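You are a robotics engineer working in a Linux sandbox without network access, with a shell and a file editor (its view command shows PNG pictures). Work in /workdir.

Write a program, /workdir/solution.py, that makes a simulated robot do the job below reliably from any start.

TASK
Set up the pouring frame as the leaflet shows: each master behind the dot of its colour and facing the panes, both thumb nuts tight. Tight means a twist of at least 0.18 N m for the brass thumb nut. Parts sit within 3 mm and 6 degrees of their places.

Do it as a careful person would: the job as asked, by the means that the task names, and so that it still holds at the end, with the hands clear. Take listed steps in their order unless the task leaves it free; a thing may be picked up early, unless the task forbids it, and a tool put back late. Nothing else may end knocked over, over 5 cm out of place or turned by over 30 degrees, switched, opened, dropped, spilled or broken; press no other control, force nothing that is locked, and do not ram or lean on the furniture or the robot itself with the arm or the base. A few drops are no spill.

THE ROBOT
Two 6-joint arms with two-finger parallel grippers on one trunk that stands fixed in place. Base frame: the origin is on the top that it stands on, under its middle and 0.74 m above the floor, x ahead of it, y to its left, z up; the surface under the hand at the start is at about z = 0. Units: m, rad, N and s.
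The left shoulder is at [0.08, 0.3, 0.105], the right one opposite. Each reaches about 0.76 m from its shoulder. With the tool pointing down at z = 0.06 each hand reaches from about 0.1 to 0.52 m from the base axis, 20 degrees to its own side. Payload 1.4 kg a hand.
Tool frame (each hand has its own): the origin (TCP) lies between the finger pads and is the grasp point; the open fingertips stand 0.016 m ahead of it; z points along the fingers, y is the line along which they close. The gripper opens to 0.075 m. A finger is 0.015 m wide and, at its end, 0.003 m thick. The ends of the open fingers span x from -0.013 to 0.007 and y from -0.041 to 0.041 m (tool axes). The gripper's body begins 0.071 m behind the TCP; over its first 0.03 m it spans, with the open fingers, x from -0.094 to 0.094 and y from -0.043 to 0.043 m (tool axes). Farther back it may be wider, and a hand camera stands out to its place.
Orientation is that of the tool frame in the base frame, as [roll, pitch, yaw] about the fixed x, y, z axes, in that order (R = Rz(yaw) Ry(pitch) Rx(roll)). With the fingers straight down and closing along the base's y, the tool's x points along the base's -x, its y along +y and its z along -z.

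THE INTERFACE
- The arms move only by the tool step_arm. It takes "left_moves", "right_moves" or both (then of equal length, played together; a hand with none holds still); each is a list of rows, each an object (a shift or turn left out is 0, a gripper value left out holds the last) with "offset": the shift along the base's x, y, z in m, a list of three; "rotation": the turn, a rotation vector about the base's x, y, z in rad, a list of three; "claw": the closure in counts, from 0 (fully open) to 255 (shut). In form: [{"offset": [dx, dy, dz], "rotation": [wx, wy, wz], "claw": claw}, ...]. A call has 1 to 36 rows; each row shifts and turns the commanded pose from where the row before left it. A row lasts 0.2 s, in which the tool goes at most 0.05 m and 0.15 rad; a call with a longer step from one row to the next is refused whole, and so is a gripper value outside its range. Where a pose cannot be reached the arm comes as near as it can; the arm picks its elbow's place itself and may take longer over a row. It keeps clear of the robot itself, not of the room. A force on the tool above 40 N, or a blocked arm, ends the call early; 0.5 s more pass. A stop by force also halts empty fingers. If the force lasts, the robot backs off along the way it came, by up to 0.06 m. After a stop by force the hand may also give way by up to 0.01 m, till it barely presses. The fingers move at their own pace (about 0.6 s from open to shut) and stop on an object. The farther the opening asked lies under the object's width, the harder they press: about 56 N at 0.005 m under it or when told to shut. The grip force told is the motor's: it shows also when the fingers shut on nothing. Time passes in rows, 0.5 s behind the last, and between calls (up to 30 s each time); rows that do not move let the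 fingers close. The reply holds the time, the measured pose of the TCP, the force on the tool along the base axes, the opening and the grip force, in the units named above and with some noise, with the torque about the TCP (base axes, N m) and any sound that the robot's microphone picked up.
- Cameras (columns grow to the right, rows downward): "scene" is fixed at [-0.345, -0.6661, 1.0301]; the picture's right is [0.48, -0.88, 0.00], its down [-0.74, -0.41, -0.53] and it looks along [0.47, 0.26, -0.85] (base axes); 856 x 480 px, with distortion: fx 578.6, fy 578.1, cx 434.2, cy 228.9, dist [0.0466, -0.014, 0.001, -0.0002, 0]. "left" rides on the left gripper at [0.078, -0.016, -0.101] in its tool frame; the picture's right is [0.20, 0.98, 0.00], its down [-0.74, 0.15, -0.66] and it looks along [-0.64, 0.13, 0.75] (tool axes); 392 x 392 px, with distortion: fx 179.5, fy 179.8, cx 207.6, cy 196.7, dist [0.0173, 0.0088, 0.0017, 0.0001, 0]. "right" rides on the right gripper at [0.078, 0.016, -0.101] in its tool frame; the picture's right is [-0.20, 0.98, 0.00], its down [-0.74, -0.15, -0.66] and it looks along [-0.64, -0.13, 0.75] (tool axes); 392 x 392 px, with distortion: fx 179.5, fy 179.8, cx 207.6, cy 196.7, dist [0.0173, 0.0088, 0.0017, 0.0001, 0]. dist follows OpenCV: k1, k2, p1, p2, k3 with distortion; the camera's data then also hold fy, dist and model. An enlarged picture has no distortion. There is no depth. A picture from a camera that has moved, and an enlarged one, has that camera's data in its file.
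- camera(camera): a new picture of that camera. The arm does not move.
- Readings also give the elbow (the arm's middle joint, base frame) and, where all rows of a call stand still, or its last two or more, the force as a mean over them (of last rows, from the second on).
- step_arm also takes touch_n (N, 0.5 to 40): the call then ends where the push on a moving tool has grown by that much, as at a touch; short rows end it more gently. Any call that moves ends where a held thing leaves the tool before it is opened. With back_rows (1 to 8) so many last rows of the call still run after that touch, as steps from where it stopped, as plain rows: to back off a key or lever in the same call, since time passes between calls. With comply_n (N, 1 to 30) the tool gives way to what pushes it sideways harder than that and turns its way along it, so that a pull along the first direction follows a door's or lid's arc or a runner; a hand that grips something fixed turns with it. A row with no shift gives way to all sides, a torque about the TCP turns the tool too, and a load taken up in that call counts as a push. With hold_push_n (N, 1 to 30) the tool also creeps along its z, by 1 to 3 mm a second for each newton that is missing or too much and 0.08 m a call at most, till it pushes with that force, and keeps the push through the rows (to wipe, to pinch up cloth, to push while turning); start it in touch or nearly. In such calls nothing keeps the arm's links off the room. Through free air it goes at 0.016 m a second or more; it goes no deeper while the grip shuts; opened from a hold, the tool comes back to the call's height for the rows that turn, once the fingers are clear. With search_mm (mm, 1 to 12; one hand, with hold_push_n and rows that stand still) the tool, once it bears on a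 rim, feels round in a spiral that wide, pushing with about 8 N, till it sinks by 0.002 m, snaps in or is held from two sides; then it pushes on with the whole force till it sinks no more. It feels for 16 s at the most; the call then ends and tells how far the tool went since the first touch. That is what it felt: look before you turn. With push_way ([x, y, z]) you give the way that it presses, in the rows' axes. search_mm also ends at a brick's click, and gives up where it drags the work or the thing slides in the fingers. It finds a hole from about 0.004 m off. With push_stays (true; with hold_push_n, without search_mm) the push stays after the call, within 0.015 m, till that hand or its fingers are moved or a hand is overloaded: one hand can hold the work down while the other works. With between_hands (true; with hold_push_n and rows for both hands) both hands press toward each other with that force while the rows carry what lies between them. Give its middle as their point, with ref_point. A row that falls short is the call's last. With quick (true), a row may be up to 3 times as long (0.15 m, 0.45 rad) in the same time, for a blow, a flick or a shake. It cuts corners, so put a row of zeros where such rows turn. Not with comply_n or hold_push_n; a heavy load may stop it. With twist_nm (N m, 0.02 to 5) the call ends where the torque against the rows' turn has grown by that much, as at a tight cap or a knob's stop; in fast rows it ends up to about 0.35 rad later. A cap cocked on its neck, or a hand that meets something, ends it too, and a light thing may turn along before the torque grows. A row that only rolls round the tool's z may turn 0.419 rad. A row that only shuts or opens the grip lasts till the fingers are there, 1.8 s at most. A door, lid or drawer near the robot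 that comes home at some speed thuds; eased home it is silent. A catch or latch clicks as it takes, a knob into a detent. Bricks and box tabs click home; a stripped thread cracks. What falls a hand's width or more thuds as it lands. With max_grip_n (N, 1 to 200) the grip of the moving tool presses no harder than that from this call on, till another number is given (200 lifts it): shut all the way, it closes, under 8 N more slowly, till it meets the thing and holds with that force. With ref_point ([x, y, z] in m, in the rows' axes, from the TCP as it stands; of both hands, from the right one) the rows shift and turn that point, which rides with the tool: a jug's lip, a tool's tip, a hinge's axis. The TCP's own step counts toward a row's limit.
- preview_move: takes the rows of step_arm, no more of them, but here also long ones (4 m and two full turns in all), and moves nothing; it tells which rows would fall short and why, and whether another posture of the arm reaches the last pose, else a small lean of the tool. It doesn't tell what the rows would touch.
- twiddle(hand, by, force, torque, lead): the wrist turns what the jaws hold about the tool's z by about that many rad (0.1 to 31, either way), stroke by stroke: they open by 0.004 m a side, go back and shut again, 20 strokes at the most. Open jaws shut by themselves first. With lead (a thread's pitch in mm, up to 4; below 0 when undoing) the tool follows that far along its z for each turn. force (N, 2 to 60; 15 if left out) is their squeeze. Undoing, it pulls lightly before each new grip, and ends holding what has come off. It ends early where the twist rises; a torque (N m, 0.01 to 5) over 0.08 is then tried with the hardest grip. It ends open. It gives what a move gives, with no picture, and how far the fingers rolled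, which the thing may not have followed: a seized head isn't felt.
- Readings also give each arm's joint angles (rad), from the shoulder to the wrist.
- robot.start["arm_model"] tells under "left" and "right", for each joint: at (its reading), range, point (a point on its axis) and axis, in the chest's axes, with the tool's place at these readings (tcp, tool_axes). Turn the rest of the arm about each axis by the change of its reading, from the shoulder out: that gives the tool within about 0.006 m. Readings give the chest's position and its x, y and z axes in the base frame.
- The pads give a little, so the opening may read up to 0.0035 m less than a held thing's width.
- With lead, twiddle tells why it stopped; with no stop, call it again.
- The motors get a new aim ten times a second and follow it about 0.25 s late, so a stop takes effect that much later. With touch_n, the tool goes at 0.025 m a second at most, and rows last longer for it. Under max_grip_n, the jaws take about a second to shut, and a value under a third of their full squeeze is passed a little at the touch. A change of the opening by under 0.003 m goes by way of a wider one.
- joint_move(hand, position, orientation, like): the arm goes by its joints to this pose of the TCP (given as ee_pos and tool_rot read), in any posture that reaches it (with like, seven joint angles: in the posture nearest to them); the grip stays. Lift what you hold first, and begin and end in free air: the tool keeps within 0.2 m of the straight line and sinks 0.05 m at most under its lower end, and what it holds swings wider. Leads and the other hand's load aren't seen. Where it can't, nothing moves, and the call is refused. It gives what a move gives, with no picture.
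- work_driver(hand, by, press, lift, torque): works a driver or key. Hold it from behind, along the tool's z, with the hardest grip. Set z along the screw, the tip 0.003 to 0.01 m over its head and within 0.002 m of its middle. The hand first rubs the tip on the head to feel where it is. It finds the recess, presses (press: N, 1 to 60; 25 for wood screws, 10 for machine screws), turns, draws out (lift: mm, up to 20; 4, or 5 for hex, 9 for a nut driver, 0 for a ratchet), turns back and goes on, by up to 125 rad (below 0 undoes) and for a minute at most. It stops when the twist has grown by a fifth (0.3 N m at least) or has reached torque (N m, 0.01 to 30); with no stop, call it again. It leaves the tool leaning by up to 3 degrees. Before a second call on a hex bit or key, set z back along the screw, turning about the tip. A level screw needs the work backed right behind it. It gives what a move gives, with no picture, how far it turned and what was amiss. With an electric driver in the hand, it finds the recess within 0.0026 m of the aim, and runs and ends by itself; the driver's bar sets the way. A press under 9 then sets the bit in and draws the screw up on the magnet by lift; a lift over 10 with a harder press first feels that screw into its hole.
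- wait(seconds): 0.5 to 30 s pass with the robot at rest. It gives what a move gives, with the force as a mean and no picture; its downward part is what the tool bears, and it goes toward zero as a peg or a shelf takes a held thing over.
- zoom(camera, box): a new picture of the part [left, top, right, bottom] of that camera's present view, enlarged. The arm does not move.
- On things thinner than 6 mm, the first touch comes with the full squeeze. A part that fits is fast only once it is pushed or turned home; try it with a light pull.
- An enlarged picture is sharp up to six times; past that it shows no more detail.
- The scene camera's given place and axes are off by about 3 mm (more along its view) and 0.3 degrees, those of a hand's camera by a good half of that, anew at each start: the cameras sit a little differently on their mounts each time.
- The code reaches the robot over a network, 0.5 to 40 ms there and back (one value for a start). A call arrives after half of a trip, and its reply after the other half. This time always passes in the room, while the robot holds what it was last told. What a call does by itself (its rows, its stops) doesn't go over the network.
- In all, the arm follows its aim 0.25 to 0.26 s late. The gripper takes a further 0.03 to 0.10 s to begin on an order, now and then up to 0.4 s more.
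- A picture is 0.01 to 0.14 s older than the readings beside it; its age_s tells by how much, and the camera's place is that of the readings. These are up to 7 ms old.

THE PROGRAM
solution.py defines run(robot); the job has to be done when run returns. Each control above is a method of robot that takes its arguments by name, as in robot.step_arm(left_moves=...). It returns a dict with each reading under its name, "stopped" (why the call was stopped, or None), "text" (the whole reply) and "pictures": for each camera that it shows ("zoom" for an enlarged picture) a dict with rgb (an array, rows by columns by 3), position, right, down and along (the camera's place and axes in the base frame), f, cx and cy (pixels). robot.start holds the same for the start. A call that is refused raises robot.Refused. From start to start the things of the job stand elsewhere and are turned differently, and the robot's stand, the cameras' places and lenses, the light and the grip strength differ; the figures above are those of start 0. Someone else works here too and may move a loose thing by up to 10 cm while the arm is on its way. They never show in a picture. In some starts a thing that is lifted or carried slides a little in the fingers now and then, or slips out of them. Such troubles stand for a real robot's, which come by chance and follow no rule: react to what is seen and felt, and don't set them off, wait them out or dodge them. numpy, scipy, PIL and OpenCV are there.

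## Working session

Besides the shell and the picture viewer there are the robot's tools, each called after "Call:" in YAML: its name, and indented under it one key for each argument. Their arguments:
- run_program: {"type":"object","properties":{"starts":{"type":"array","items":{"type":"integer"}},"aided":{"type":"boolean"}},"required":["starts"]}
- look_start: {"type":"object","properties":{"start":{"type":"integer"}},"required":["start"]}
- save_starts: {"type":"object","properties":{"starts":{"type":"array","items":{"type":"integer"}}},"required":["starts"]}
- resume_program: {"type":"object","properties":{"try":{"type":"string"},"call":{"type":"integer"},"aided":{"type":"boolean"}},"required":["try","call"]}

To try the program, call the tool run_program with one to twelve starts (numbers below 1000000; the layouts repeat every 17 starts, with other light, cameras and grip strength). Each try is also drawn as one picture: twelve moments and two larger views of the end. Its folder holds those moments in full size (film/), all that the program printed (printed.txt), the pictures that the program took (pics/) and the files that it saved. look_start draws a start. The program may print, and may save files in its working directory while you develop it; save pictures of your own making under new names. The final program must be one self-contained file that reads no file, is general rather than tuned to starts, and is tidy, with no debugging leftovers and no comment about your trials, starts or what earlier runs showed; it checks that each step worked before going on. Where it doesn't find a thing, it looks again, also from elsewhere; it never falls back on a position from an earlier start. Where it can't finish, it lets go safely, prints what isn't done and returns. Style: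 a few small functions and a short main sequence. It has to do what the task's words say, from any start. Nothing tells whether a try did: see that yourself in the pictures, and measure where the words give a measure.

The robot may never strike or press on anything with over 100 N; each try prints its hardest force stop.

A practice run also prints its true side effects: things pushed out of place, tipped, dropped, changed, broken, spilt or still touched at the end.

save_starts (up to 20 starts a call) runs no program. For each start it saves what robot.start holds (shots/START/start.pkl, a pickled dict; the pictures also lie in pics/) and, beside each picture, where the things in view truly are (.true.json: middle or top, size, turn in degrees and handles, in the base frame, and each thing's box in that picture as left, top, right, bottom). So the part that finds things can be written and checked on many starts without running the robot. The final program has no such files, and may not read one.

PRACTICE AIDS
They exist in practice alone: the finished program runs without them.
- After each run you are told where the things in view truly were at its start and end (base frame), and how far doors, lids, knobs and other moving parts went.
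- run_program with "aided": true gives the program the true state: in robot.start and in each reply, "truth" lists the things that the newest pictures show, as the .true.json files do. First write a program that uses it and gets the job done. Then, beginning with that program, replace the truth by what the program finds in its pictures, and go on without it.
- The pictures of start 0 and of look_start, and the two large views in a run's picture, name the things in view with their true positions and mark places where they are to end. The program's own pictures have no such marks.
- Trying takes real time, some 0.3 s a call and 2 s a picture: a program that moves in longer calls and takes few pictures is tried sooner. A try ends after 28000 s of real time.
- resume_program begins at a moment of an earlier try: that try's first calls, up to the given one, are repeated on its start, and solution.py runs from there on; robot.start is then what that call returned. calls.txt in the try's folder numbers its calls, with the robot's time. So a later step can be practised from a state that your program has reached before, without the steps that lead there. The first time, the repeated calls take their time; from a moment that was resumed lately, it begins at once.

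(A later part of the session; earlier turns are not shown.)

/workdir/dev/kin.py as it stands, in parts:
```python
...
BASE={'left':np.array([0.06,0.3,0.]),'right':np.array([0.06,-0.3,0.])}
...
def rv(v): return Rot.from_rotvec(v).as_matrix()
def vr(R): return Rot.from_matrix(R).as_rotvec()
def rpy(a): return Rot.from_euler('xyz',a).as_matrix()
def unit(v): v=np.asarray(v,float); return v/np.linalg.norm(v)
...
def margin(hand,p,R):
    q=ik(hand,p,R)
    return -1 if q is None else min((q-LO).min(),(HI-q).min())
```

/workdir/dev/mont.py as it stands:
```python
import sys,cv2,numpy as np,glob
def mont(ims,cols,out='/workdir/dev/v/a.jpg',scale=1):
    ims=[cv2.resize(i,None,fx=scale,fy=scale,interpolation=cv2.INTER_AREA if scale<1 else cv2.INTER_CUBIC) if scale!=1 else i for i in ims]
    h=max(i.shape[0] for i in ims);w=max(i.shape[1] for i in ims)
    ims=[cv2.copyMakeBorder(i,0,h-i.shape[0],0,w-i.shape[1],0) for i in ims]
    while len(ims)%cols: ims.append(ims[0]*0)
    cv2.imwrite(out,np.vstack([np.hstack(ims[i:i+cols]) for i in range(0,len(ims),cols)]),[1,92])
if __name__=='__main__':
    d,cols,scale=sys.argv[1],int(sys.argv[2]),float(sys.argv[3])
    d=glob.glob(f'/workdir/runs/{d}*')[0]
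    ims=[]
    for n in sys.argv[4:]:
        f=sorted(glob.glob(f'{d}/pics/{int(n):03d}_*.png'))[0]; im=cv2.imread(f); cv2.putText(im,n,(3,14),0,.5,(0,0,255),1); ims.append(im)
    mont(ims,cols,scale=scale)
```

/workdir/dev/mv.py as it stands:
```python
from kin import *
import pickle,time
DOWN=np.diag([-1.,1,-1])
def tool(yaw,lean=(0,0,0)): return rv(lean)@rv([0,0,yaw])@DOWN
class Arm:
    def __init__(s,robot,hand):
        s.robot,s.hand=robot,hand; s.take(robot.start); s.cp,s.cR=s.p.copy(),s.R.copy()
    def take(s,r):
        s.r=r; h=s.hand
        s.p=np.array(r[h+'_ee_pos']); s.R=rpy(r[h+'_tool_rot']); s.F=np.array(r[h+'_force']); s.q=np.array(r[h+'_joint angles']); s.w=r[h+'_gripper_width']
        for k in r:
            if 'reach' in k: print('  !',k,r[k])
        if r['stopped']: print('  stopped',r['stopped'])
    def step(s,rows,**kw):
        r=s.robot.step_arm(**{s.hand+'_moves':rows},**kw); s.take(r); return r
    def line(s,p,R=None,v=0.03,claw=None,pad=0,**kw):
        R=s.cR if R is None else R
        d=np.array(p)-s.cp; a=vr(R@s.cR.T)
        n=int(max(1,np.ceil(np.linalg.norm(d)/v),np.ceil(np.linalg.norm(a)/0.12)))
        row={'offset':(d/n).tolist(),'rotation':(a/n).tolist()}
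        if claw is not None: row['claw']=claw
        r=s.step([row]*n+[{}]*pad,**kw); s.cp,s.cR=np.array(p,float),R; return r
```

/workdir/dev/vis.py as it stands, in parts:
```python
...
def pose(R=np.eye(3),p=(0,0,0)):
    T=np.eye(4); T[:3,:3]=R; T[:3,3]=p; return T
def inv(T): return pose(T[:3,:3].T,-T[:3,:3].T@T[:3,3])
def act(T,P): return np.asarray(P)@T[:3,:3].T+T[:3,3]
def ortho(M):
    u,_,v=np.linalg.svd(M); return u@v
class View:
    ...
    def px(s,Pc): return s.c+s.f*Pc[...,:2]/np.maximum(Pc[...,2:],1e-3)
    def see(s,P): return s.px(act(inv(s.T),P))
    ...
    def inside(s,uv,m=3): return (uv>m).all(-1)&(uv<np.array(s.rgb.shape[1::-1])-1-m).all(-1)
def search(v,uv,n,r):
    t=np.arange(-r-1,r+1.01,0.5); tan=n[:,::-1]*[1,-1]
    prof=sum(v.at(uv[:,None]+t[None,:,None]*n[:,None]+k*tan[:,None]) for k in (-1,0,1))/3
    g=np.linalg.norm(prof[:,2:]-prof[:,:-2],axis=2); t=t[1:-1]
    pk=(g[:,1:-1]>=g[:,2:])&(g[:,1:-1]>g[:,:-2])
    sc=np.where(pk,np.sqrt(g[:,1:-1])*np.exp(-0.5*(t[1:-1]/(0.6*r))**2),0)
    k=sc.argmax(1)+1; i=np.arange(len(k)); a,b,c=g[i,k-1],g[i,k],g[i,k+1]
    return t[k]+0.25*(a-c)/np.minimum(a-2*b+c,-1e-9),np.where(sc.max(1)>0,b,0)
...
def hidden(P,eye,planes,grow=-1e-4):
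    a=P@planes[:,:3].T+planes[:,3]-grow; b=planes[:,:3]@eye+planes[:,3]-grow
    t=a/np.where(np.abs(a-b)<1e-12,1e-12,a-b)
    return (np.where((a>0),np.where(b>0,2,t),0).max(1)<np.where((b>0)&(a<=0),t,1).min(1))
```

View /workdir/dev/v/a.jpg

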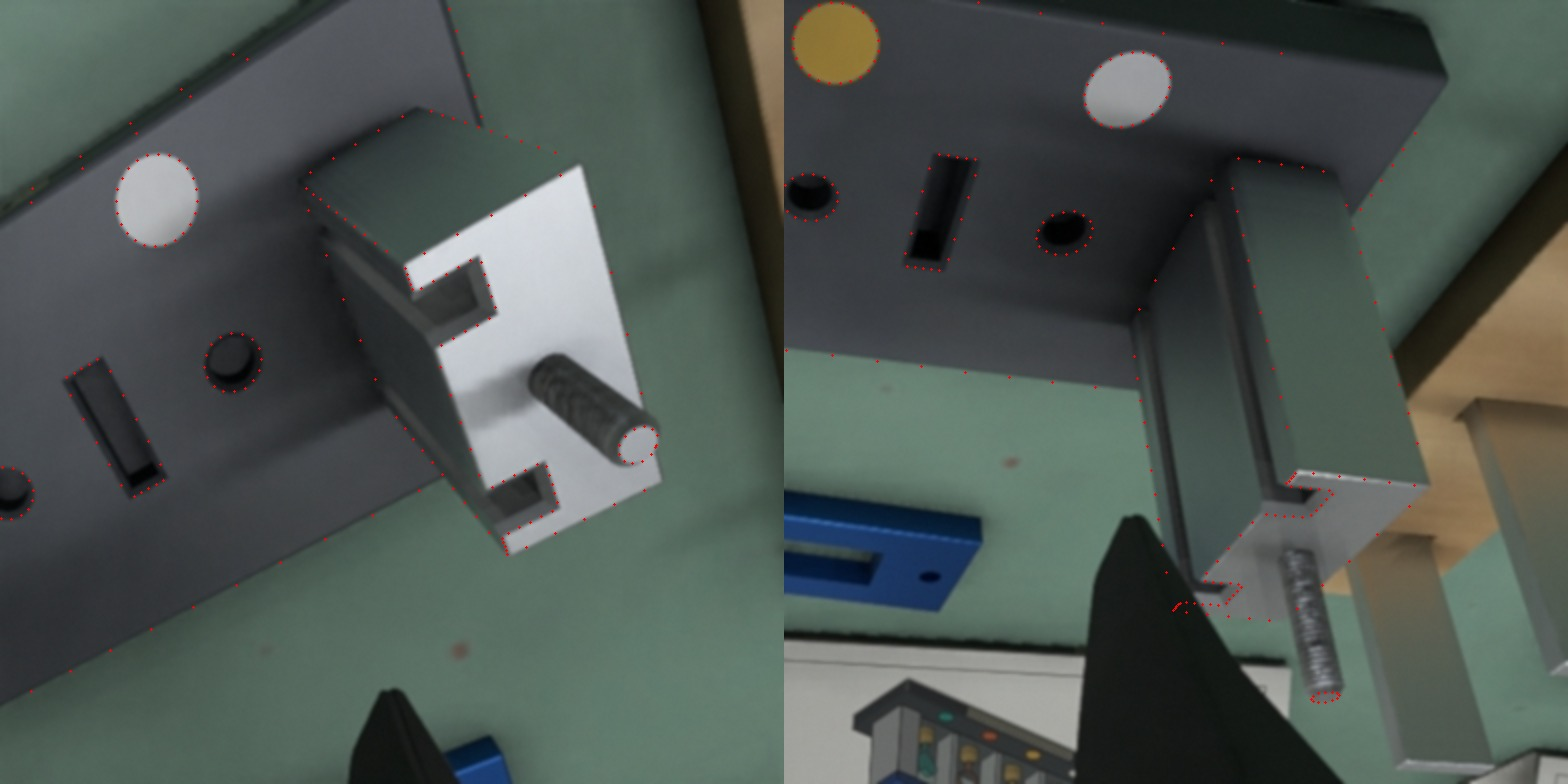

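```bash
cd /workdir
cat > solution.py <<'E'
import sys; sys.path.insert(0,'/workdir/dev')
from mv import *
from vis import *
np.set_printoptions(precision=4,suppress=True)
def run(robot):
    A={h:Arm(robot,h) for h in ('left','right')}
    fr=[t for t in robot.start['truth'] if t['name']=='pouring frame'][0]; C=np.array(fr['centre'])
    park={'left':([0.16,0.58,0.15],tool(1.0)),'right':([0.16,-0.58,0.15],tool(-1.0))}
    for h,a in A.items(): a.line([0.35,a.cp[1],0.14]); a.line(*park[h])
    log=[]; rng=np.random.default_rng(1)
    sc=View(robot.start['pictures']['scene']); u=sc.see(C)
    log.append(('scene',robot.zoom(camera='scene',box=[int(u[0]-107),int(u[1]-60),int(u[0]+107),int(u[1]+60)])))
    def ok(h,p0,R0,p1,R1):
        a=vr(R1@R0.T)
        for t in np.linspace(0,1,15):
            p,R=p0+t*(p1-p0),rv(a*t)@R0
            if margin(h,p,R)<0.03: return False
            pts=p+np.array([[0,0,.016],[.09,0,-.1],[-.094,.06,-.06],[-.094,-.06,-.06],[0,.06,-.06],[0,-.06,-.06]])@R.T
            if pts[:,2].min()<0.125 or pts[:,0].max()>0.47: return False
        return True
    def shot(h,tag):
        a=A[h]; s=1 if h=='right' else -1
        Tc=pose(a.R,a.p)@pose(ortho(np.array([[-.2*s,.98,0],[-.74,-.15*s,-.66],[-.64,-.13*s,.75]]).T),[.078,.016*s,-.101])
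        v=act(inv(Tc),C); u=np.array([207.6,196.7])+179.5*v[:2]/v[2]; w=int(np.clip(179.5*.16/v[2],40,130)); u=np.clip(u,w,392-w)
        log.append((h,robot.zoom(camera=h,box=[int(u[0]-w),int(u[1]-w),int(u[0]+w),int(u[1]+w)]),a.r,tag))
    for h,a in A.items():
        home=(np.array([0.3,BASE[h][1]*0.8,0.16]),tool(0,(0,-0.15,0))); a.line(*home)
        for k in range(45):
            for _ in range(5000):
                p=np.array([rng.uniform(.15,.42),rng.uniform(-.25,.3)+(0.15 if h=='left' else -0.1),rng.uniform(.14,.25)])
                R=tool(rng.uniform(-2.6,2.6),np.r_[rng.normal(0,.35,2),0])
                t=R.T@(C-p-R@[.078,0,-.101]); t/=np.linalg.norm(t)
                if t[0]>-0.55 and t[0]<0.0 and abs(t[1])<0.45 and t[2]>0 and ok(h,a.cp,a.cR,p,R): break
            else: continue
            a.line(p,R); shot(h,'r')
            if k%15==3:
                for d in ([.01,0,0],[-.01,0,0],[0,.01,0],[0,-.01,0],[0,0,.01],[0,0,-.01]):
                    a.line(p+d); a.line(p); shot(h,'b')
        a.line(a.cp+[0,0,.02]); a.line(*home); a.line(*park[h])
    pickle.dump(log,open('log.pkl','wb'))
E
```

```text
(no output)
```

Call:
run_program:
  starts: [6,7]
  aided: true

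```text
start 6: the program ran to its end; ended at 337 s after 301 calls; force stops 0; side effects: none; picture: runs/007_start6/film.png
truly, at the start (base frame, m): pouring frame middle [0.312, 0.089, 0.056], turned -87.0 degrees; brass sprue former middle [0.14, -0.232, 0.011], turned -148.0 degrees; silver signet master middle [0.333, -0.224, 0.026], turned -88.0 degrees; brass sprue former middle [0.395, 0.052, 0.011], turned 115.0 degrees; gold band master middle [0.329, -0.136, 0.025], turned -88.0 degrees; brass sprue former middle [0.207, -0.063, 0.011], turned -109.0 degrees; copper stone master middle [0.335, -0.268, 0.029], turned -88.0 degrees; brass sprue former middle [0.12, -0.137, 0.011], turned -31.0 degrees; teal heart master middle [0.331, -0.18, 0.025], turned -88.0 degrees; aluminium divider middle [0.279, 0.283, 0.044], turned 5.0 degrees; aluminium divider middle [0.334, 0.288, 0.044], turned 5.0 degrees; aluminium divider middle [0.388, 0.293, 0.044], turned 5.0 degrees; clear pane middle [0.428, -0.221, 0.04], turned -85.0 degrees; clear pane middle [0.469, -0.218, 0.04], turned -85.0 degrees; blue top plate middle [0.447, 0.07, 0.005], turned -90.0 degrees; brass thumb nut middle [0.269, -0.33, 0.008], turned -117.0 degrees
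truly, at the end (base frame, m): pouring frame middle [0.312, 0.089, 0.056], turned -87.0 degrees; brass sprue former middle [0.14, -0.232, 0.011], turned -148.0 degrees; silver signet master middle [0.333, -0.224, 0.026], turned -88.0 degrees; brass sprue former middle [0.395, 0.052, 0.011], turned 115.0 degrees; gold band master middle [0.329, -0.136, 0.025], turned -88.0 degrees; brass sprue former middle [0.207, -0.063, 0.011], turned -109.0 degrees; copper stone master middle [0.335, -0.268, 0.029], turned -88.0 degrees; brass sprue former middle [0.12, -0.137, 0.011], turned -31.0 degrees; teal heart master middle [0.331, -0.18, 0.025], turned -88.0 degrees; aluminium divider middle [0.279, 0.283, 0.044], turned 5.0 degrees; aluminium divider middle [0.334, 0.288, 0.044], turned 5.0 degrees; aluminium divider middle [0.388, 0.293, 0.044], turned 5.0 degrees; clear pane middle [0.428, -0.221, 0.04], turned -85.0 degrees; clear pane middle [0.469, -0.218, 0.04], turned -85.0 degrees; blue top plate middle [0.447, 0.07, 0.005], turned -90.0 degrees; brass thumb nut middle [0.269, -0.33, 0.008], turned -117.0 degrees

start 7: the program ran to its end; ended at 353 s after 301 calls; force stops 0; side effects: none; picture: runs/007_start7/film.png
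truly, at the start (base frame, m): pouring frame middle [0.322, 0.076, 0.056], turned -90.0 degrees; brass sprue former middle [0.494, 0.001, 0.011], turned -124.0 degrees; silver signet master middle [0.219, -0.197, 0.026], turned -97.0 degrees; brass sprue former middle [0.254, 0.11, 0.011], turned 16.0 degrees; gold band master middle [0.229, -0.11, 0.025], turned -97.0 degrees; brass sprue former middle [0.32, -0.383, 0.011], turned 94.0 degrees; copper stone master middle [0.213, -0.241, 0.029], turned -97.0 degrees; brass sprue former middle [0.54, -0.267, 0.011], turned 72.0 degrees; teal heart master middle [0.224, -0.154, 0.025], turned -97.0 degrees; aluminium divider middle [0.25, 0.308, 0.044], turned -6.0 degrees; aluminium divider middle [0.304, 0.303, 0.044], turned -6.0 degrees; aluminium divider middle [0.359, 0.297, 0.044], turned -6.0 degrees; clear pane middle [0.394, -0.189, 0.04], turned -98.0 degrees; clear pane middle [0.436, -0.196, 0.04], turned -98.0 degrees; blue top plate middle [0.427, 0.064, 0.005], turned -84.0 degrees; brass thumb nut middle [0.278, -0.323, 0.008], turned -16.0 degrees
truly, at the end (base frame, m): pouring frame middle [0.322, 0.076, 0.056], turned -90.0 degrees; brass sprue former middle [0.494, 0.001, 0.011], turned -124.0 degrees; silver signet master middle [0.219, -0.197, 0.026], turned -97.0 degrees; brass sprue former middle [0.254, 0.11, 0.011], turned 16.0 degrees; gold band master middle [0.229, -0.11, 0.025], turned -97.0 degrees; brass sprue former middle [0.32, -0.383, 0.011], turned 94.0 degrees; copper stone master middle [0.213, -0.241, 0.029], turned -97.0 degrees; brass sprue former middle [0.54, -0.267, 0.011], turned 72.0 degrees; teal heart master middle [0.224, -0.154, 0.025], turned -97.0 degrees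; aluminium divider middle [0.304, 0.303, 0.044], turned -6.0 degrees; aluminium divider middle [0.359, 0.297, 0.044], turned -6.0 degrees; clear pane middle [0.394, -0.189, 0.04], turned -98.0 degrees; clear pane middle [0.436, -0.196, 0.04], turned -98.0 degrees; blue top plate middle [0.427, 0.064, 0.005], turned -84.0 degrees; brass thumb nut middle [0.278, -0.323, 0.008], turned -16.0 degrees; brass thumb nut middle [0.216, -0.316, 0.008], turned -87.0 degrees
```

```bash
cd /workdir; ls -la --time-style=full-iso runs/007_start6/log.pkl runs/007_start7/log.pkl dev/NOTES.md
cat > dev/fit.py <<'E'
from vis import *
MM=1e-3
def box(x,y,z): return np.array([(a,b,c) for a in x for b in y for c in z])*MM
def ring(r,z,x=0,y=0,n=24):
    a=np.arange(n)*2*np.pi/n; return np.c_[x+r*np.cos(a),y+r*np.sin(a),np.full(n,z)]*MM
def loop(xy,z): return np.c_[np.array(xy,float),np.full(len(xy),z)]*MM
def rect(hx,hy,z,x=0,y=0): return loop([(x-hx,y-hy),(x+hx,y-hy),(x+hx,y+hy),(x-hx,y+hy)],z)
class Block:
    def __init__(s,pts):
        h=ConvexHull(pts); s.pts=pts; eq=h.equations; s.planes=np.unique(eq.round(7),axis=0); E=[]
        for i,(tri,nb) in enumerate(zip(h.simplices,h.neighbors)):
            for k,j in enumerate(nb):
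                if j>i and eq[i,:3]@eq[j,:3]<0.99999: E.append(np.r_[pts[np.delete(tri,k)].ravel(),eq[i],eq[j]])
        s.E=np.array(E)
    def edges(s,eye,creases=True):
        E=s.E; a=E[:,6:9]@eye+E[:,9]>0; b=E[:,10:13]@eye+E[:,13]>0
        return E[(a!=b)|(creases&a&b&((E[:,6:9]*E[:,10:13]).sum(1)<0.6)),:6]
class Shape:
    def __init__(s,blocks=(),loops=(),covers=(),lines=()):
        s.blocks=[Block(b) for b in blocks]; s.covers=s.blocks+[Block(b) for b in covers]
        s.lines=np.vstack([np.zeros((0,6))]+[np.c_[l,np.roll(l,-1,0)] for l in loops]+[np.ravel(l)[None] for l in lines])
    def samples(s,v,C,gap=5):
        eye=inv(C)[:3,3]; E=np.vstack([s.lines]+[b.edges(eye) for b in s.blocks])
        a,b=act(C,E[:,:3]),act(C,E[:,3:]); E=E[(a[:,2]>.02)&(b[:,2]>.02)]
        if not len(E): return np.zeros((0,3)),np.zeros((0,2)),np.zeros((0,2))
        ln=np.minimum(np.linalg.norm(v.px(act(C,E[:,:3]))-v.px(act(C,E[:,3:])),axis=1),3000); cum=np.r_[0,np.cumsum(ln)]
        t=np.arange(gap/2,cum[-1],gap); k=np.searchsorted(cum,t,'right')-1; D=E[k,3:]-E[k,:3]
        P=E[k,:3]+((t-cum[k])/ln[k])[:,None]*D; uv=v.px(act(C,P)); keep=v.inside(uv)
        for b in s.covers: keep&=~hidden(P,eye,b.planes,-4e-4)
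        P,D,uv=P[keep],D[keep],uv[keep]
        d=v.px(act(C,P+1e-3*D))-uv
        return P,uv,d[:,::-1]*[1,-1]/(np.linalg.norm(d,axis=1)[:,None]+1e-12)
def frame_shape():
    loops=[ring(7,16,-31,y) for y in (-75,-25,25,75)]+[ring(5.35,16,0,y) for y in (-75,-25,25,75)]+[rect(13.4,4.4,16,0,y) for y in (-50,0,50)]
    lines=[];covers=[];blocks=[box((-41.7,41.7),(-127.8,127.8),(0,15.7))]
    for s in (1,-1):
        half=[(21.7,118.9),(21.7,97.2),(18.2,97.2),(18.2,105.4),(10.6,105.4),(10.6,97.2)]
        loops+=[loop([(x,s*y) for x,y in half+[(-x,y) for x,y in half[::-1]]],85.8),ring(2.0,111.9,0,s*109,12)]
        lines+=[np.array([(x,s*y,18),(x,s*y,85)])*MM for x in (-21.8,21.8) for y in (97.1,119)]
        covers+=[box((-21.7,21.7),(s*97.2,s*118.9),(16,85.8)),np.r_[ring(3,86,0,s*109,8),ring(3,111,0,s*109,8)]]
    return Shape(blocks,loops,covers,lines)
FRAME=frame_shape()
def skew(P):
    z=0*P[:,0]; return np.stack([np.c_[z,-P[:,2],P[:,1]],np.c_[P[:,2],z,-P[:,0]],np.c_[-P[:,1],P[:,0],z]],1)
def nudge(T,x): return T@pose(rv(x[:3]),x[3:])
def gap6(A,B):
    D=inv(A)@B; return np.r_[vr(D[:3,:3]),D[:3,3]]
def shift_search(v,shape,C,r,mask=None):
    k=max(1,r/30); im=cv2.resize(v.img,None,fx=1/k,fy=1/k,interpolation=cv2.INTER_AREA); r=int(r/k)
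    gx,gy=cv2.Sobel(im,-1,1,0)/8,cv2.Sobel(im,-1,0,1)/8; maps=[]
    for a in np.arange(8)*np.pi/8:
        g=np.linalg.norm(gx*np.cos(a)+gy*np.sin(a),axis=2)-np.linalg.norm(gy*np.cos(a)-gx*np.sin(a),axis=2)
        maps.append(np.pad(cv2.GaussianBlur(np.tanh(g/0.02).astype(np.float32),(0,0),1.0),r+1))
    best=(-9,C); axis=unit(C[:3,3])
    for roll in (0,-.035,.035,-.07,.07):
      for sc in (1,.95,1.05):
        D=pose(rv(axis*roll)@C[:3,:3],C[:3,3]*sc); P,uv,n=shape.samples(v,D,3*k); S=np.zeros((2*r+1,2*r+1),np.float32)
        for (x,y),o in zip(((uv+.5)/k+.5).astype(int),np.round(np.arctan2(n[:,1],n[:,0])*8/np.pi).astype(int)%8):
            w=maps[o][y:y+2*r+1,x:x+2*r+1]
            if w.shape==S.shape: S+=w
        y,x=np.unravel_index(S.argmax(),S.shape)
        if len(uv) and S.max()/len(uv)>best[0]:
            m=P.mean(0); a=act(D,m); b=np.r_[(v.px(a)+k*np.array([x-r,y-r])-v.c)/v.f,1]
            best=(S.max()/len(uv),pose(rv(np.cross(unit(a),unit(b))))@D)
    return best[1],best[0]
def refine(views,shape,C,W,C0=None,radii=(8,5,3,2.5,2)):
    C0=C if C0 is None else C0
    for r in radii:
        obs=[]
        for v in views:
            P,uv,n=shape.samples(v,C)
            if len(P):
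                d,g=search(v,uv,n,r); obs.append((v,P,uv+d[:,None]*n,n,np.clip(g/0.03,0,1)*(g>0.008)))
        if not obs: return C,W,0
        for _ in range(3):
            H=W.copy(); b=-W@gap6(C0,C); good=[]
            for v,P,m,n,w in obs:
                Q=act(C,P); e=((m-v.px(Q))*n).sum(1)
                g=np.c_[n,-(n*Q[:,:2]).sum(1)/Q[:,2]]*(v.f/Q[:,2:])@C[:3,:3]
                J=np.c_[np.cross(P,g),g]; ww=w/(1+(e/(0.25*r))**2)
                H+=J.T@(J*ww[:,None]); b+=J.T@(ww*e); good.append((w>0.2)&(abs(e)<1.0))
            C=nudge(C,np.linalg.solve(H,b))
    return C,H,np.concatenate(good).mean()
def draw(v,items,k=2):
    im=cv2.resize(v.rgb[:,:,::-1],None,fx=k,fy=k,interpolation=cv2.INTER_CUBIC)
    for sh,C in items:
        for u in sh.samples(v,C,4)[1]: cv2.circle(im,tuple(((u+.5)*k-.5).round().astype(int)),1,(0,0,255),-1)
    return im
E
cat > dev/err1.py <<'E'
import sys; sys.path.insert(0,'/workdir/dev')
from fit import *
from mont import mont
import pickle,time
np.set_printoptions(precision=2,suppress=True,linewidth=150)
for run,F in (('007_start6',pose(rv([0,0,np.radians(3)]),[.312,.089,0])),('007_start7',pose(rv([0,0,0]),[.322,.076,0]))):
    log=pickle.load(open(f'/workdir/runs/{run}/log.pkl','rb')); out=[]; t0=time.time()
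    for e in log[1:]:
        h,z,r,tag=e; v=View(z['pictures']['zoom']); C=inv(v.T)@F
        C,sc=shift_search(v,FRAME,C,v.f*0.2)
        C,H,q=refine([v],FRAME,C,np.diag([1/.1**2]*3+[1/.02**2]*3),radii=(10,8,6,4,3,2.5,2))
        Tt=F@inv(C); Tr=pose(rpy(r[h+'_tool_rot']),r[h+'_ee_pos'])
        out.append(dict(h=h,tag=tag,Tt=Tt,Tc=v.T,Tr=Tr,q=q,H=H,C=C,F=F,j=r[h+'_joint angles']))
        if run[-1]=='6' and (tag=='b' or len(out)%4==0): print(h[0],tag,'%.2f %.2f'%(sc,q),(Tt[:3,3]-v.T[:3,3])*1e3,np.degrees(vr(Tt[:3,:3]@v.T[:3,:3].T)))
    print(time.time()-t0,np.sort([o['q'] for o in out])[:20]); pickle.dump(out,open(f'/workdir/dev/{run}.pkl','wb'))
E
python3 dev/err1.py
```

```text
-rw-r--r-- 1 agent agent      782 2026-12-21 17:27:19.192470870 +0000 dev/NOTES.md
-rw-r--r-- 1 agent agent 60215777 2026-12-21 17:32:41.284481971 +0000 runs/007_start6/log.pkl
-rw-r--r-- 1 agent agent 60215616 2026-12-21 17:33:08.404482906 +0000 runs/007_start7/log.pkl
l r 0.60 0.89 [10.03  5.34 -1.2 ] [3.43 2.19 1.05]
l b 0.58 0.88 [10.21  5.63 -1.49] [3.56 2.36 1.  ]
l b 0.60 0.92 [ 8.86  4.44 -1.31] [3.46 2.2  0.78]
l b 0.59 0.88 [10.09  5.36 -1.4 ] [3.46 2.25 0.99]
l b 0.60 0.89 [ 8.91  4.54 -1.7 ] [3.57 2.32 0.75]
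l b 0.57 0.89 [ 9.    4.5  -1.61] [3.54 2.37 0.72]
l b 0.60 0.90 [ 9.05  4.27 -1.69] [3.39 2.16 0.77]
l r 0.39 0.45 [7.91 1.31 5.09] [ 8.1  -2.65  0.93]
l r 0.64 0.42 [-4.43 -3.18 22.15] [6.98 3.13 3.15]
l r 0.57 0.51 [ 8.8   8.56 13.09] [4.78 2.84 1.41]
l r 0.61 0.83 [ 6.73  0.96 -0.37] [1.67 3.82 0.88]
l b 0.54 0.61 [ 7.31 19.36 -0.1 ] [1.75 0.72 1.07]
l b 0.57 0.59 [ 6.38 16.19 -0.26] [2.14 0.7  0.89]
l b 0.53 0.64 [ 7.43 13.7  -0.09] [2.83 0.77 1.14]
l b 0.56 0.60 [ 6.26 18.62  0.03] [1.66 0.69 0.86]
l b 0.55 0.63 [ 6.65 12.63  0.07] [2.79 0.82 0.9 ]
l b 0.57 0.61 [ 6.34 16.74 -0.07] [1.96 0.73 0.88]
l r 0.57 0.81 [12.13 13.04 -7.15] [3.29 1.06 0.78]
l r 0.57 0.87 [  9.89   1.99 -11.34] [3.19 3.19 0.99]
l r 0.59 0.86 [ 4.1   9.47 -7.73] [3.3  2.82 0.94]
l r 0.44 0.69 [ 17.46   5.68 -19.54] [3.44 0.45 1.13]
l b 0.49 0.79 [ 16.88   0.44 -13.63] [1.91 4.34 1.56]
l b 0.50 0.79 [ 15.74  -0.4  -13.41] [1.95 4.29 1.32]
l b 0.52 0.79 [ 16.45   0.46 -13.63] [1.97 4.26 1.56]
l b 0.51 0.78 [ 15.84  -0.98 -13.79] [2.04 4.27 1.38]
l b 0.49 0.78 [ 15.84  -0.77 -13.54] [2.01 4.33 1.34]
l b 0.50 0.78 [ 16.52   0.43 -13.43] [1.91 4.3  1.45]
l r 0.56 0.75 [13.04 10.53  0.51] [2.53 2.75 0.97]
l r 0.62 0.88 [ 7.51  6.86 -9.75] [1.94 2.76 0.96]
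r r 0.59 0.89 [-9.13  6.62 -4.76] [ 0.67 -1.44 -0.07]
r b 0.63 0.85 [-7.54  6.39 -3.36] [ 0.35 -1.96 -0.25]
r b 0.64 0.84 [-9.26  6.85 -3.42] [ 0.41 -2.03 -0.06]
r b 0.64 0.84 [-9.23  6.81 -4.05] [ 0.4  -2.07 -0.01]
r b 0.64 0.86 [-7.22  5.44 -3.91] [ 0.55 -2.1  -0.16]
r b 0.65 0.84 [-7.51  5.8  -3.34] [ 0.4  -1.98 -0.23]
r b 0.62 0.85 [-7.44  6.15 -4.1 ] [ 0.45 -2.08 -0.29]
r r 0.73 0.81 [-9.57  4.17 -5.83] [ 1.03 -2.5   0.02]
r r 0.64 0.88 [-9.5   5.87 -3.41] [ 0.72 -2.56  0.05]
r r 0.64 0.88 [-8.77  7.14 -7.17] [ 0.34 -2.04  0.04]
r r 0.62 0.85 [-6.77  3.8  -0.52] [ 0.28 -2.29 -0.1 ]
r b 0.62 0.83 [-5.95  3.75 -0.27] [ 0.23 -2.19 -0.17]
r b 0.62 0.83 [-7.36  4.   -0.43] [ 0.24 -2.26 -0.01]
r b 0.61 0.75 [-7.02  4.53 -1.82] [ 0.35 -2.48  0.07]
r b 0.61 0.83 [-6.06  3.1  -0.45] [ 0.28 -2.2  -0.14]
r b 0.62 0.84 [-6.47  3.38 -0.23] [ 0.24 -2.22 -0.16]
r b 0.62 0.83 [-5.87  3.24 -0.35] [ 0.28 -2.16 -0.19]
r r 0.45 0.90 [-6.42  4.92 -0.94] [ 0.45 -2.38  0.24]
r r 0.55 0.85 [-8.31  3.9  -3.79] [ 0.35 -2.61 -0.06]
r r 0.53 0.91 [-5.78  4.88  0.61] [ 0.59 -2.69 -0.24]
r r 0.49 0.87 [-6.58  4.3  -2.88] [ 0.28 -3.03  0.26]
r b 0.73 0.94 [-9.35  7.66 -3.85] [ 0.62 -1.45  0.43]
r b 0.70 0.94 [-10.63   7.72  -2.61] [ 0.66 -1.46  0.54]
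r b 0.72 0.93 [-10.66   7.7   -3.29] [ 0.61 -1.43  0.54]
r b 0.72 0.93 [-9.9   6.76 -2.81] [ 0.75 -1.46  0.45]
r b 0.72 0.92 [-10.5    8.08  -4.08] [ 0.57 -1.43  0.57]
r b 0.73 0.94 [-9.83  6.76 -2.73] [ 0.79 -1.44  0.46]
r r 0.65 0.87 [-10.9    7.03  -5.45] [ 0.77 -1.76  0.63]
r r 0.55 0.84 [-6.93  4.97 -3.39] [ 0.58 -2.08  0.47]
r r 0.61 0.90 [-9.43  5.89 -5.01] [ 0.42 -1.54  0.47]
27.02790141105652 [0.37 0.42 0.45 0.51 0.58 0.59 0.59 0.6  0.61 0.61 0.63 0.63 0.64 0.68 0.69 0.73 0.74 0.74 0.75 0.75]
21.295196771621704 [0.71 0.71 0.71 0.72 0.73 0.73 0.75 0.77 0.78 0.8  0.8  0.82 0.82 0.83 0.83 0.84 0.84 0.85 0.85 0.85]
```

```bash
cd /workdir; cat > dev/err2.py <<'E'
import sys; sys.path.insert(0,'/workdir/dev')
from fit import *
import pickle
from scipy.optimize import least_squares
np.set_printoptions(precision=2,suppress=True,linewidth=170)
def axes(h,q):
    p,R,(s,e,p5,p6)=fk(h,q); w=np.array([-np.sin(q[0]),np.cos(q[0]),0]); n=np.cross(w,unit(p6-p5))
    return p,R,[(BASE[h],UP),(s,w),(e,w),(p5,w),(p6,n),(p6,R[:,2])]
def torques(h,q):
    p,R,ax=axes(h,q); s,e,p5,p6=[a[0] for a in ax[1:5]]
    ms=[(1,1.3,(s+e)/2),(2,1.0,(e+p5)/2),(3,.45,(p5+p6)/2),(4,.35,p6),(5,.7,p6+R@[0.005,0,.07])]
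    return np.array([sum(m*9.81*np.cross(c-o,-UP)@a for l,m,c in ms if l>=i) for i,(o,a) in enumerate(ax)])
for run in ('007_start6','007_start7'):
  out=pickle.load(open(f'/workdir/dev/{run}.pkl','rb'))
  for h in ('left','right'):
    D=[o for o in out if o['h']==h and o['q']>0.77]
    for o in D:
        o['qq']=ik(h,o['Tr'][:3,3],o['Tr'][:3,:3]); o['tau']=torques(h,o['qq']); o['M']=inv(o['Tr'])@o['Tc']
        o['L']=np.linalg.cholesky(np.linalg.inv(np.linalg.inv(o['H'])*1+np.diag([.002**2]*3+[.0005**2]*3)))
    M=D[0]['M']
    def errs(x):
        E=[]
        for o in D:
            p,R,_=fk(h,o['qq']+x[:6]+np.r_[0,x[6:11]]*o['tau']); T=pose(rv(x[17:20]),x[20:23])@pose(R,p)@pose(rv(x[11:14]),x[14:17])
            To=o['Tt']@inv(o['M']); E.append(np.r_[vr(To[:3,:3]@T[:3,:3].T),To[:3,3]-T[:3,3]])
        return np.array(E)
    for name,sig in (('off',[.05]*6+[1e-6]*5+[.003]*3+[.002]*3+[1e-4,1e-4,.01,.001,.001,1e-4]),('off+flex',[.05]*6+[.02]*5+[.003]*3+[.002]*3+[1e-4,1e-4,.01,.001,.001,1e-4]),('all',[.05]*6+[.02]*5+[.05]*3+[.01]*3+[.05]*3+[.01]*3)):
        sig=np.array(sig)
        r=least_squares(lambda y:np.r_[(errs(y*sig)/np.r_[[.003]*3,[.001]*3]).ravel(),y],np.zeros(23),loss='soft_l1'); x=r.x*sig; E=errs(x)
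        print(run,h,len(D),name,'rms deg',np.degrees(E[:,:3].std(0)),'mm',E[:,3:].std(0)*1e3)
        if name!='off':print('    off',np.degrees(x[:6]),'flex',np.degrees(x[6:11]),'tool',np.degrees(x[11:14]),x[14:17]*1e3,'base',np.degrees(x[17:20]),x[20:]*1e3)
E
python3 dev/err2.py
```

```text
007_start6 left 43 off rms deg [0.61 0.44 0.26] mm [1.71 1.27 1.4 ]
007_start6 left 43 off+flex rms deg [0.58 0.4  0.25] mm [1.82 1.26 1.32]
    off [ 2.82 -0.49  0.66  3.18 -1.14 -1.29] flex [0.04 0.07 0.55 0.76 0.15] tool [ 0.09  0.   -0.01] [-0.15  0.62  2.23] base [-0.   -0.   -3.21] [ 0.81  3.99 -0.01]
007_start6 left 43 all rms deg [0.58 0.4  0.26] mm [1.82 1.27 1.33]
    off [ 1.35 -0.19 -0.96  4.24 -1.1  -0.66] flex [0.04 0.17 0.43 1.25 0.28] tool [ 0.08 -0.01 -0.67] [-0.22  0.18  2.42] base [-0.11 -0.2  -1.77] [ 9.29  1.81 -3.98]
007_start6 right 61 off rms deg [0.22 0.13 0.19] mm [0.97 1.08 1.41]
007_start6 right 61 off+flex rms deg [0.19 0.11 0.18] mm [0.97 0.89 1.4 ]
    off [ 2.32 -0.16  0.24 -1.98  0.96 -1.16] flex [ 0.07 -0.05  0.34 -0.02  0.  ] tool [ 0.15 -0.17 -0.01] [0.36 0.44 0.74] base [-0.   -0.   -2.68] [-0.6   5.03 -0.01]
007_start6 right 61 all rms deg [0.17 0.11 0.15] mm [0.83 0.73 0.59]
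    off [ 0.67  0.03  0.09 -1.67  0.43 -0.38] flex [ 0.06 -0.    0.32  0.96  0.28] tool [ 0.14 -0.15 -0.36] [ 0.38 -0.28  0.89] base [ 0.05 -0.89 -0.93] [-4.52  3.45 -2.11]
007_start7 left 57 off rms deg [0.36 0.46 0.34] mm [1.53 0.89 1.39]
007_start7 left 57 off+flex rms deg [0.37 0.45 0.35] mm [1.5  0.84 1.28]
    off [-2.81 -0.25 -0.89 -3.3  -1.98 -0.76] flex [ 0.03  0.23 -0.1  -0.74 -0.24] tool [0.11 0.02 0.  ] [ 0.   -0.69  0.68] base [ 0.   -0.    2.84] [-0.6  -6.78 -0.01]
007_start7 left 57 all rms deg [0.31 0.45 0.29] mm [1.34 0.72 1.1 ]
    off [-1.13  0.1  -1.53 -2.79 -1.56 -0.54] flex [ 0.04  0.29 -0.01  0.75  0.24] tool [ 0.08  0.03 -0.5 ] [ 0.04 -0.58  2.16] base [-0.02 -0.85  1.03] [-6.34 -4.13 -1.92]
007_start7 right 62 off rms deg [0.19 0.15 0.28] mm [0.9  1.11 1.22]
007_start7 right 62 off+flex rms deg [0.18 0.12 0.25] mm [0.81 1.04 1.13]
    off [ 1.53 -0.42 -0.22 -1.29  1.65 -2.41] flex [0.05 0.11 0.25 0.8  0.73] tool [ 0.01 -0.25 -0.01] [ 1.07 -0.02 -0.26] base [-0.   -0.   -0.75] [-0.51  1.62 -0.01]
007_start7 right 62 all rms deg [0.17 0.13 0.21] mm [0.7  0.88 0.7 ]
    off [ 0.79 -0.29  0.28 -0.98  1.19 -1.07] flex [ 0.04 -0.05  0.37  0.77  0.71] tool [-0.04 -0.24 -0.98] [ 0.85 -1.18 -0.45] base [-0.34 -0.55  0.09] [-1.31 -1.17 -4.2 ]
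```

```bash
cd /workdir; cat > dev/err3.py <<'E'
exec(open('/workdir/dev/err2.py').read().split("for run in")[0])
run,h=sys.argv[1:3]
out=pickle.load(open(f'/workdir/dev/{run}.pkl','rb'))
D=[o for o in out if o['h']==h]
prev=None
for o in D:
    o['qq']=ik(h,o['Tr'][:3,3],o['Tr'][:3,:3]); o['tau']=torques(h,o['qq']); o['M']=inv(o['Tr'])@o['Tc']
    To=o['Tt']@inv(o['M']); qt=ik(h,To[:3,3],To[:3,:3]); o['dq']=np.degrees(qt-o['qq'])
    o['mv']=np.sign(o['qq']-prev) if prev is not None else np.zeros(6); prev=o['qq']
    if o['tag']=='r' and o['q']>.77: print('%.2f'%o['q'],o['dq'],''.join('+' if m>0 else '-' for m in o['mv']),o['qq'],o['tau'][3:])
E
python3 dev/err3.py 007_start7 left
```

```text
0.90 [-1.5  -3.08  2.51 -3.21 -2.44 -2.4 ] ------ [-0.21 -0.23  2.05  0.98  0.36 -1.01] [ 0.43 -0.19  0.02]
0.89 [-4.72  0.62 -0.08 -0.75 -2.66 -6.43] ---+-- [-1.3  -0.41  1.94  1.45 -0.55 -1.13] [ 0.2   0.22 -0.  ]
0.91 [-2.25 -2.87  2.79 -3.14 -2.32 -3.2 ] ++--++ [-0.38 -0.03  1.6   1.39 -0.02 -0.78] [ 0.23 -0.02  0.  ]
0.92 [-2.09 -2.31  3.71 -4.48 -2.29 -2.96] -+-+++ [-0.71  0.47  1.13  1.48  0.02 -0.6 ] [ 0.07 -0.03  0.  ]
0.88 [-10.26   4.64  -0.78   3.65  -7.72 -11.42] --+--+ [-1.62 -1.1   2.54  1.27 -0.8   0.68] [ 0.49  0.33 -0.03]
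0.91 [-1.87 -2.91  3.38 -4.01 -1.94 -2.67] ++-++- [-0.38  0.11  1.55  1.42  0.18 -0.04] [ 0.04 -0.09  0.01]
0.90 [-4.24  0.37  0.06 -1.3  -3.56 -5.57] --+--+ [-1.2  -0.3   2.06  1.07 -0.41  1.27] [ 0.4   0.21 -0.01]
0.91 [-2.12 -2.2   2.71 -3.46 -2.72 -2.59] ++-++- [-0.61  0.14  1.48  1.15 -0.01 -0.01] [ 0.47  0.   -0.  ]
0.86 [-2.74 -2.31  2.15 -3.15 -3.19 -3.32] +-+-++ [-0.6  -0.16  1.85  1.01  0.11  0.39] [ 0.58 -0.04 -0.  ]
0.90 [-2.92 -1.74  1.91 -3.19 -3.6  -3.16] -+-+-- [-0.69 -0.06  1.51  1.15  0.   -0.53] [ 0.7  -0.02  0.01]
0.92 [-3.4  -1.71  1.73 -2.68 -2.88 -4.22] --++-- [-0.8  -0.19  1.62  1.47 -0.19 -1.97] [0.35 0.06 0.01]
0.87 [ 0.81 -3.32  2.36 -1.95 -1.18  0.13] +-+++- [ 0.41 -0.28  1.85  1.5   0.52 -0.38] [ 0.07 -0.25  0.02]
0.88 [-2.8  -1.57  1.73 -2.49 -3.21 -3.31] -+---- [-0.79 -0.11  1.69  1.03 -0.26 -0.53] [0.68 0.09 0.  ]
0.91 [-2.81 -0.33  1.1  -2.87 -2.62 -4.21] -+-+++ [-1.14  0.11  1.67  1.25 -0.19  0.89] [ 0.14  0.12 -0.01]
0.87 [-1.82 -3.29  3.   -3.22 -2.12 -2.48] +-+++- [-0.22 -0.14  1.69  1.36  0.06 -0.31] [ 0.29 -0.04  0.  ]
0.94 [-3.01 -0.63  0.75 -2.15 -2.26 -4.06] -+-+-+ [-0.93  0.04  1.54  1.47 -0.18  1.65] [ 0.13  0.12 -0.  ]
0.86 [-2.76  1.26 -0.62 -1.44 -3.24 -3.54] --+--- [-1.44 -0.04  1.77  1.01 -0.62 -1.44] [0.51 0.23 0.01]
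0.97 [-2.05 -4.34  2.88 -3.27 -3.12 -2.33] +--++- [-0.06 -0.15  1.65  1.22  0.3  -1.54] [ 0.57 -0.16  0.01]
0.78 [-2.   -2.98  3.73 -4.87 -1.99 -3.52] -+-+++ [-0.51  0.18  1.55  1.43  0.34  0.82] [-0.05 -0.14  0.01]
0.86 [-3.83 -0.63  1.   -2.03 -3.61 -4.17] --+--- [-1.11 -0.17  1.56  1.33 -0.43 -0.86] [0.55 0.16 0.  ]
0.91 [-8.9  -0.43  0.41 -1.13 -7.52 -7.8 ] +-+-++ [-1.05 -0.72  2.01  1.2  -0.24  0.71] [ 0.81  0.11 -0.02]
0.92 [-2.46 -2.53  3.38 -3.98 -2.76 -2.82] ++--+- [-0.73  0.1   1.55  1.08 -0.18  0.65] [ 0.54  0.1  -0.01]
0.84 [-2.15 -2.26  2.97 -3.91 -2.75 -2.37] +++++- [-0.54  0.16  1.56  1.11  0.07 -1.37] [ 0.43 -0.06  0.01]
0.87 [-2.53 -0.26  0.63 -1.47 -2.05 -4.24] -+-+-+ [-1.04  0.17  1.49  1.45 -0.58 -0.24] [ 0.02  0.26 -0.02]
0.90 [-0.93 -3.5   3.23 -3.38 -1.72 -1.94] +-++++ [ 0.04 -0.04  1.62  1.45  0.45 -0.04] [ 0.12 -0.21  0.02]
0.84 [-5.35  2.1  -1.01  0.53 -3.35 -7.56] --+--- [-1.46 -0.5   2.15  1.24 -0.7  -0.88] [ 0.31  0.28 -0.01]
0.88 [-1.67 -3.71  2.11 -3.09 -2.32 -3.01] +-+-++ [ 0.01 -0.51  2.05  1.24  0.7  -1.11] [ 0.44 -0.31  0.02]
0.90 [-2.27 -2.04  3.1  -4.38 -2.75 -3.22] -+-+-+ [-0.79  0.35  1.17  1.42  0.18 -0.31] [ 0.26 -0.09  0.01]
0.87 [-2.57 -1.44  2.21 -3.3  -2.99 -3.42] -+---+ [-0.89  0.18  1.56  1.14 -0.17  0.21] [ 0.33  0.09 -0.01]
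0.92 [-1.69 -2.97  4.26 -4.69 -1.73 -2.88] ++-+++ [-0.49  0.29  1.35  1.47 -0.02 -0.79] [ 0.01 -0.01  0.  ]
0.83 [-2.5  -2.78  2.03 -3.08 -3.53 -2.85] +-+-+- [-0.36 -0.36  1.93  0.96  0.33 -1.77] [ 0.8  -0.15  0.02]
0.90 [-2.42 -2.44  2.59 -3.37 -1.96 -3.5 ] -+-+-+ [-0.62 -0.02  1.75  1.41 -0.08 -1.69] [0.01 0.01 0.  ]
0.90 [-0.06 -3.3   2.76 -2.81 -1.77 -1.25] +-++++ [ 0.36 -0.04  1.94  1.43  0.67 -1.01] [-0.26 -0.32  0.01]
0.95 [-1.62 -3.15  2.73 -3.16 -2.02 -2.38] ------ [-0.25 -0.22  1.88  1.14  0.22 -1.31] [ 0.45 -0.13  0.01]
0.80 [-2.49 -0.01  0.24 -1.48 -2.91 -3.95] -+-+-+ [-0.92  0.28  1.38  1.24 -0.32  0.78] [ 0.3   0.17 -0.01]
0.87 [-2.09 -3.75  2.25 -2.43 -2.99 -2.42] +-+-+- [-0.15 -0.48  2.29  0.69  0.37 -1.14] [ 0.8  -0.16  0.02]
0.91 [-4.47 -3.43  2.02 -3.83 -3.51 -5.68] ---+++ [-0.45 -0.53  2.06  1.36  0.42  1.62] [ 0.35 -0.16 -0.01]
0.85 [-5.36 -0.81  0.24 -0.09 -4.69 -5.7 ] --+--- [-0.89 -0.65  2.24  1.03 -0.5  -1.16] [0.67 0.18 0.01]
0.99 [-2.32 -2.99  3.51 -4.21 -2.44 -3.06] ++-++- [-0.43  0.09  1.49  1.45  0.17 -1.69] [ 0.17 -0.11  0.  ]
```

```bash
cd /workdir; cat > dev/err3.py <<'E'
exec(open('/workdir/dev/err2.py').read().split("for run in")[0])
import matplotlib; matplotlib.use('Agg'); import matplotlib.pyplot as plt
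fig,ax=plt.subplots(4,6,figsize=(18,10)); row=0
for run in ('007_start6','007_start7'):
  out=pickle.load(open(f'/workdir/dev/{run}.pkl','rb'))
  for h in ('left','right'):
    D=[o for o in out if o['h']==h]; prev=None
    for o in D:
        o['qq']=ik(h,o['Tr'][:3,3],o['Tr'][:3,:3]); o['tau']=torques(h,o['qq']); o['M']=inv(o['Tr'])@o['Tc']
        o['mv']=np.sign(o['qq']-prev) if prev is not None else np.zeros(6); prev=o['qq']
    D=[o for o in D if o['q']>.77 and o['tag']=='r']
    def errs(x,joint=False):
        E=[]
        for o in D:
            q=o['qq']+x[:6]+np.r_[0,x[6:11]]*o['tau']*(not joint)+x[23:29]*o['mv']*(not joint)
            p,R,_=fk(h,q); Bs=pose(rv(x[17:20]),x[20:23]);Tl=pose(rv(x[11:14]),x[14:17]); T=Bs@pose(R,p)@Tl
            To=o['Tt']@inv(o['M'])
            if joint: X=inv(Bs)@To@inv(Tl); E.append(ik(h,X[:3,3],X[:3,:3])-q)
            else: E.append(np.r_[vr(To[:3,:3]@T[:3,:3].T),To[:3,3]-T[:3,3]])
        return np.array(E)
    sig=np.array([.05]*6+[.02]*5+[.003]*3+[.002]*3+[.002,.002,.01]+[.02]*3+[.01]*6)
    r=least_squares(lambda y:np.r_[(errs(y*sig)/np.r_[[.003]*3,[.001]*3]).ravel(),y],np.zeros(29),loss='soft_l1'); x=r.x*sig; E=errs(x)
    print(run,h,len(D),'rms deg',np.degrees(E[:,:3].std(0)),'mm',E[:,3:].std(0)*1e3)
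    print('    off',np.degrees(x[:6]),'flex',np.degrees(x[6:11]),'lash',np.degrees(x[23:]),'tool',np.degrees(x[11:14]),x[14:17]*1e3,'base',np.degrees(x[17:20]),x[20:23]*1e3)
    J=np.degrees(errs(x,True))
    for j in range(6): ax[row,j].scatter([o['tau'][j] if j else o['qq'][0] for o in D],J[:,j],c=['r' if o['mv'][j]>0 else 'b' for o in D],s=12)
    row+=1
plt.tight_layout(); plt.savefig('/workdir/dev/v/a.png',dpi=80)
E
python3 dev/err3.py
```

```text
Traceback (most recent call last):
  File "/workdir/dev/err3.py", line 2, in <module>
    import matplotlib; matplotlib.use('Agg'); import matplotlib.pyplot as plt
    ^^^^^^^^^^^^^^^^^
ModuleNotFoundError: No module named 'matplotlib'
```

View /workdir/dev/v/a.png

```text
The path /workdir/dev/v/a.png does not exist. Please provide a valid path.
```

```bash
cd /workdir; python3 - <<'E'
s=open('dev/err3.py').read()
s=s.replace("import matplotlib; matplotlib.use('Agg'); import matplotlib.pyplot as plt\nfig,ax=plt.subplots(4,6,figsize=(18,10)); row=0","im=np.full((800,1440,3),255,np.uint8); row=0")
s=s.replace("    for j in range(6): ax[row,j].scatter([o['tau'][j] if j else o['qq'][0] for o in D],J[:,j],c=['r' if o['mv'][j]>0 else 'b' for o in D],s=12)","""    for j in range(6):
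        X=np.array([o['tau'][j] if j else o['qq'][0] for o in D]); lo,hi=X.min(),X.max(); fx=lambda v:int(j*240+10+220*(v-lo)/(hi-lo)); fy=lambda v:int(row*200+100-np.clip(v,-1.6,1.6)*60)
        cv2.rectangle(im,(j*240,row*200),(j*240+240,row*200+200),(0,0,0)); cv2.putText(im,'%.2f..%.2f'%(lo,hi),(j*240+3,row*200+12),0,.4,(0,0,0))
        for v in(-1,0,1): cv2.line(im,(j*240,fy(v)),(j*240+240,fy(v)),(200,200,200))
        if lo<0<hi: cv2.line(im,(fx(0),row*200),(fx(0),row*200+200),(200,200,200))
        for o,a,b in zip(D,X,J[:,j]): cv2.circle(im,(fx(a),fy(b)),2,(0,0,255) if o['mv'][j]>0 else (255,0,0),-1)""")
s=s.replace("plt.tight_layout(); plt.savefig('/workdir/dev/v/a.png',dpi=80)","cv2.imwrite('/workdir/dev/v/a.png',im)")
open('dev/err3.py','w').write(s)
E
python3 dev/err3.py
```

```text
007_start6 left 31 rms deg [0.66 0.46 0.24] mm [1.88 1.46 1.44]
    off [-0.29 -0.51 -0.92  4.32 -1.09 -1.26] flex [0.06 0.17 0.21 0.91 0.29] lash [-0.09 -0.02  0.02  0.01  0.01 -0.04] tool [ 0.14  0.02 -0.01] [-0.61  0.66  0.09] base [ 0.03 -0.08 -0.07] [18.03 -0.39 -6.78]
007_start6 right 44 rms deg [0.18 0.11 0.1 ] mm [0.6  0.65 0.61]
    off [-0.18  0.01 -0.15 -1.55  0.45 -0.69] flex [ 0.05  0.01  0.21  0.66 -0.41] lash [-0.11 -0.01 -0.   -0.01 -0.07 -0.1 ] tool [ 0.17 -0.15 -0.  ] [0.44 0.17 0.31] base [-0.03 -0.8  -0.05] [-9.01  2.23 -3.36]
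007_start7 left 39 rms deg [0.37 0.52 0.32] mm [1.45 0.63 1.3 ]
    off [-0.07  0.11 -1.74 -2.62 -1.57 -1.01] flex [ 0.04  0.29 -0.12  0.74 -0.13] lash [-0.07  0.04  0.02 -0.03 -0.02 -0.13] tool [ 0.09  0.02 -0.  ] [ 0.07 -0.26  2.02] base [-0.01 -0.75  0.04] [-11.94  -3.4   -2.5 ]
007_start7 right 44 rms deg [0.13 0.13 0.14] mm [0.5  0.66 0.6 ]
    off [ 0.79 -0.   -0.02 -0.86  1.25 -2.16] flex [ 0.04 -0.04  0.27  0.76  0.05] lash [-0.12 -0.01  0.02 -0.03 -0.07 -0.11] tool [-0.03 -0.22 -0.01] [ 0.73 -0.12 -0.44] base [-0.19 -0.52  0.01] [-1.91 -1.   -3.71]
```

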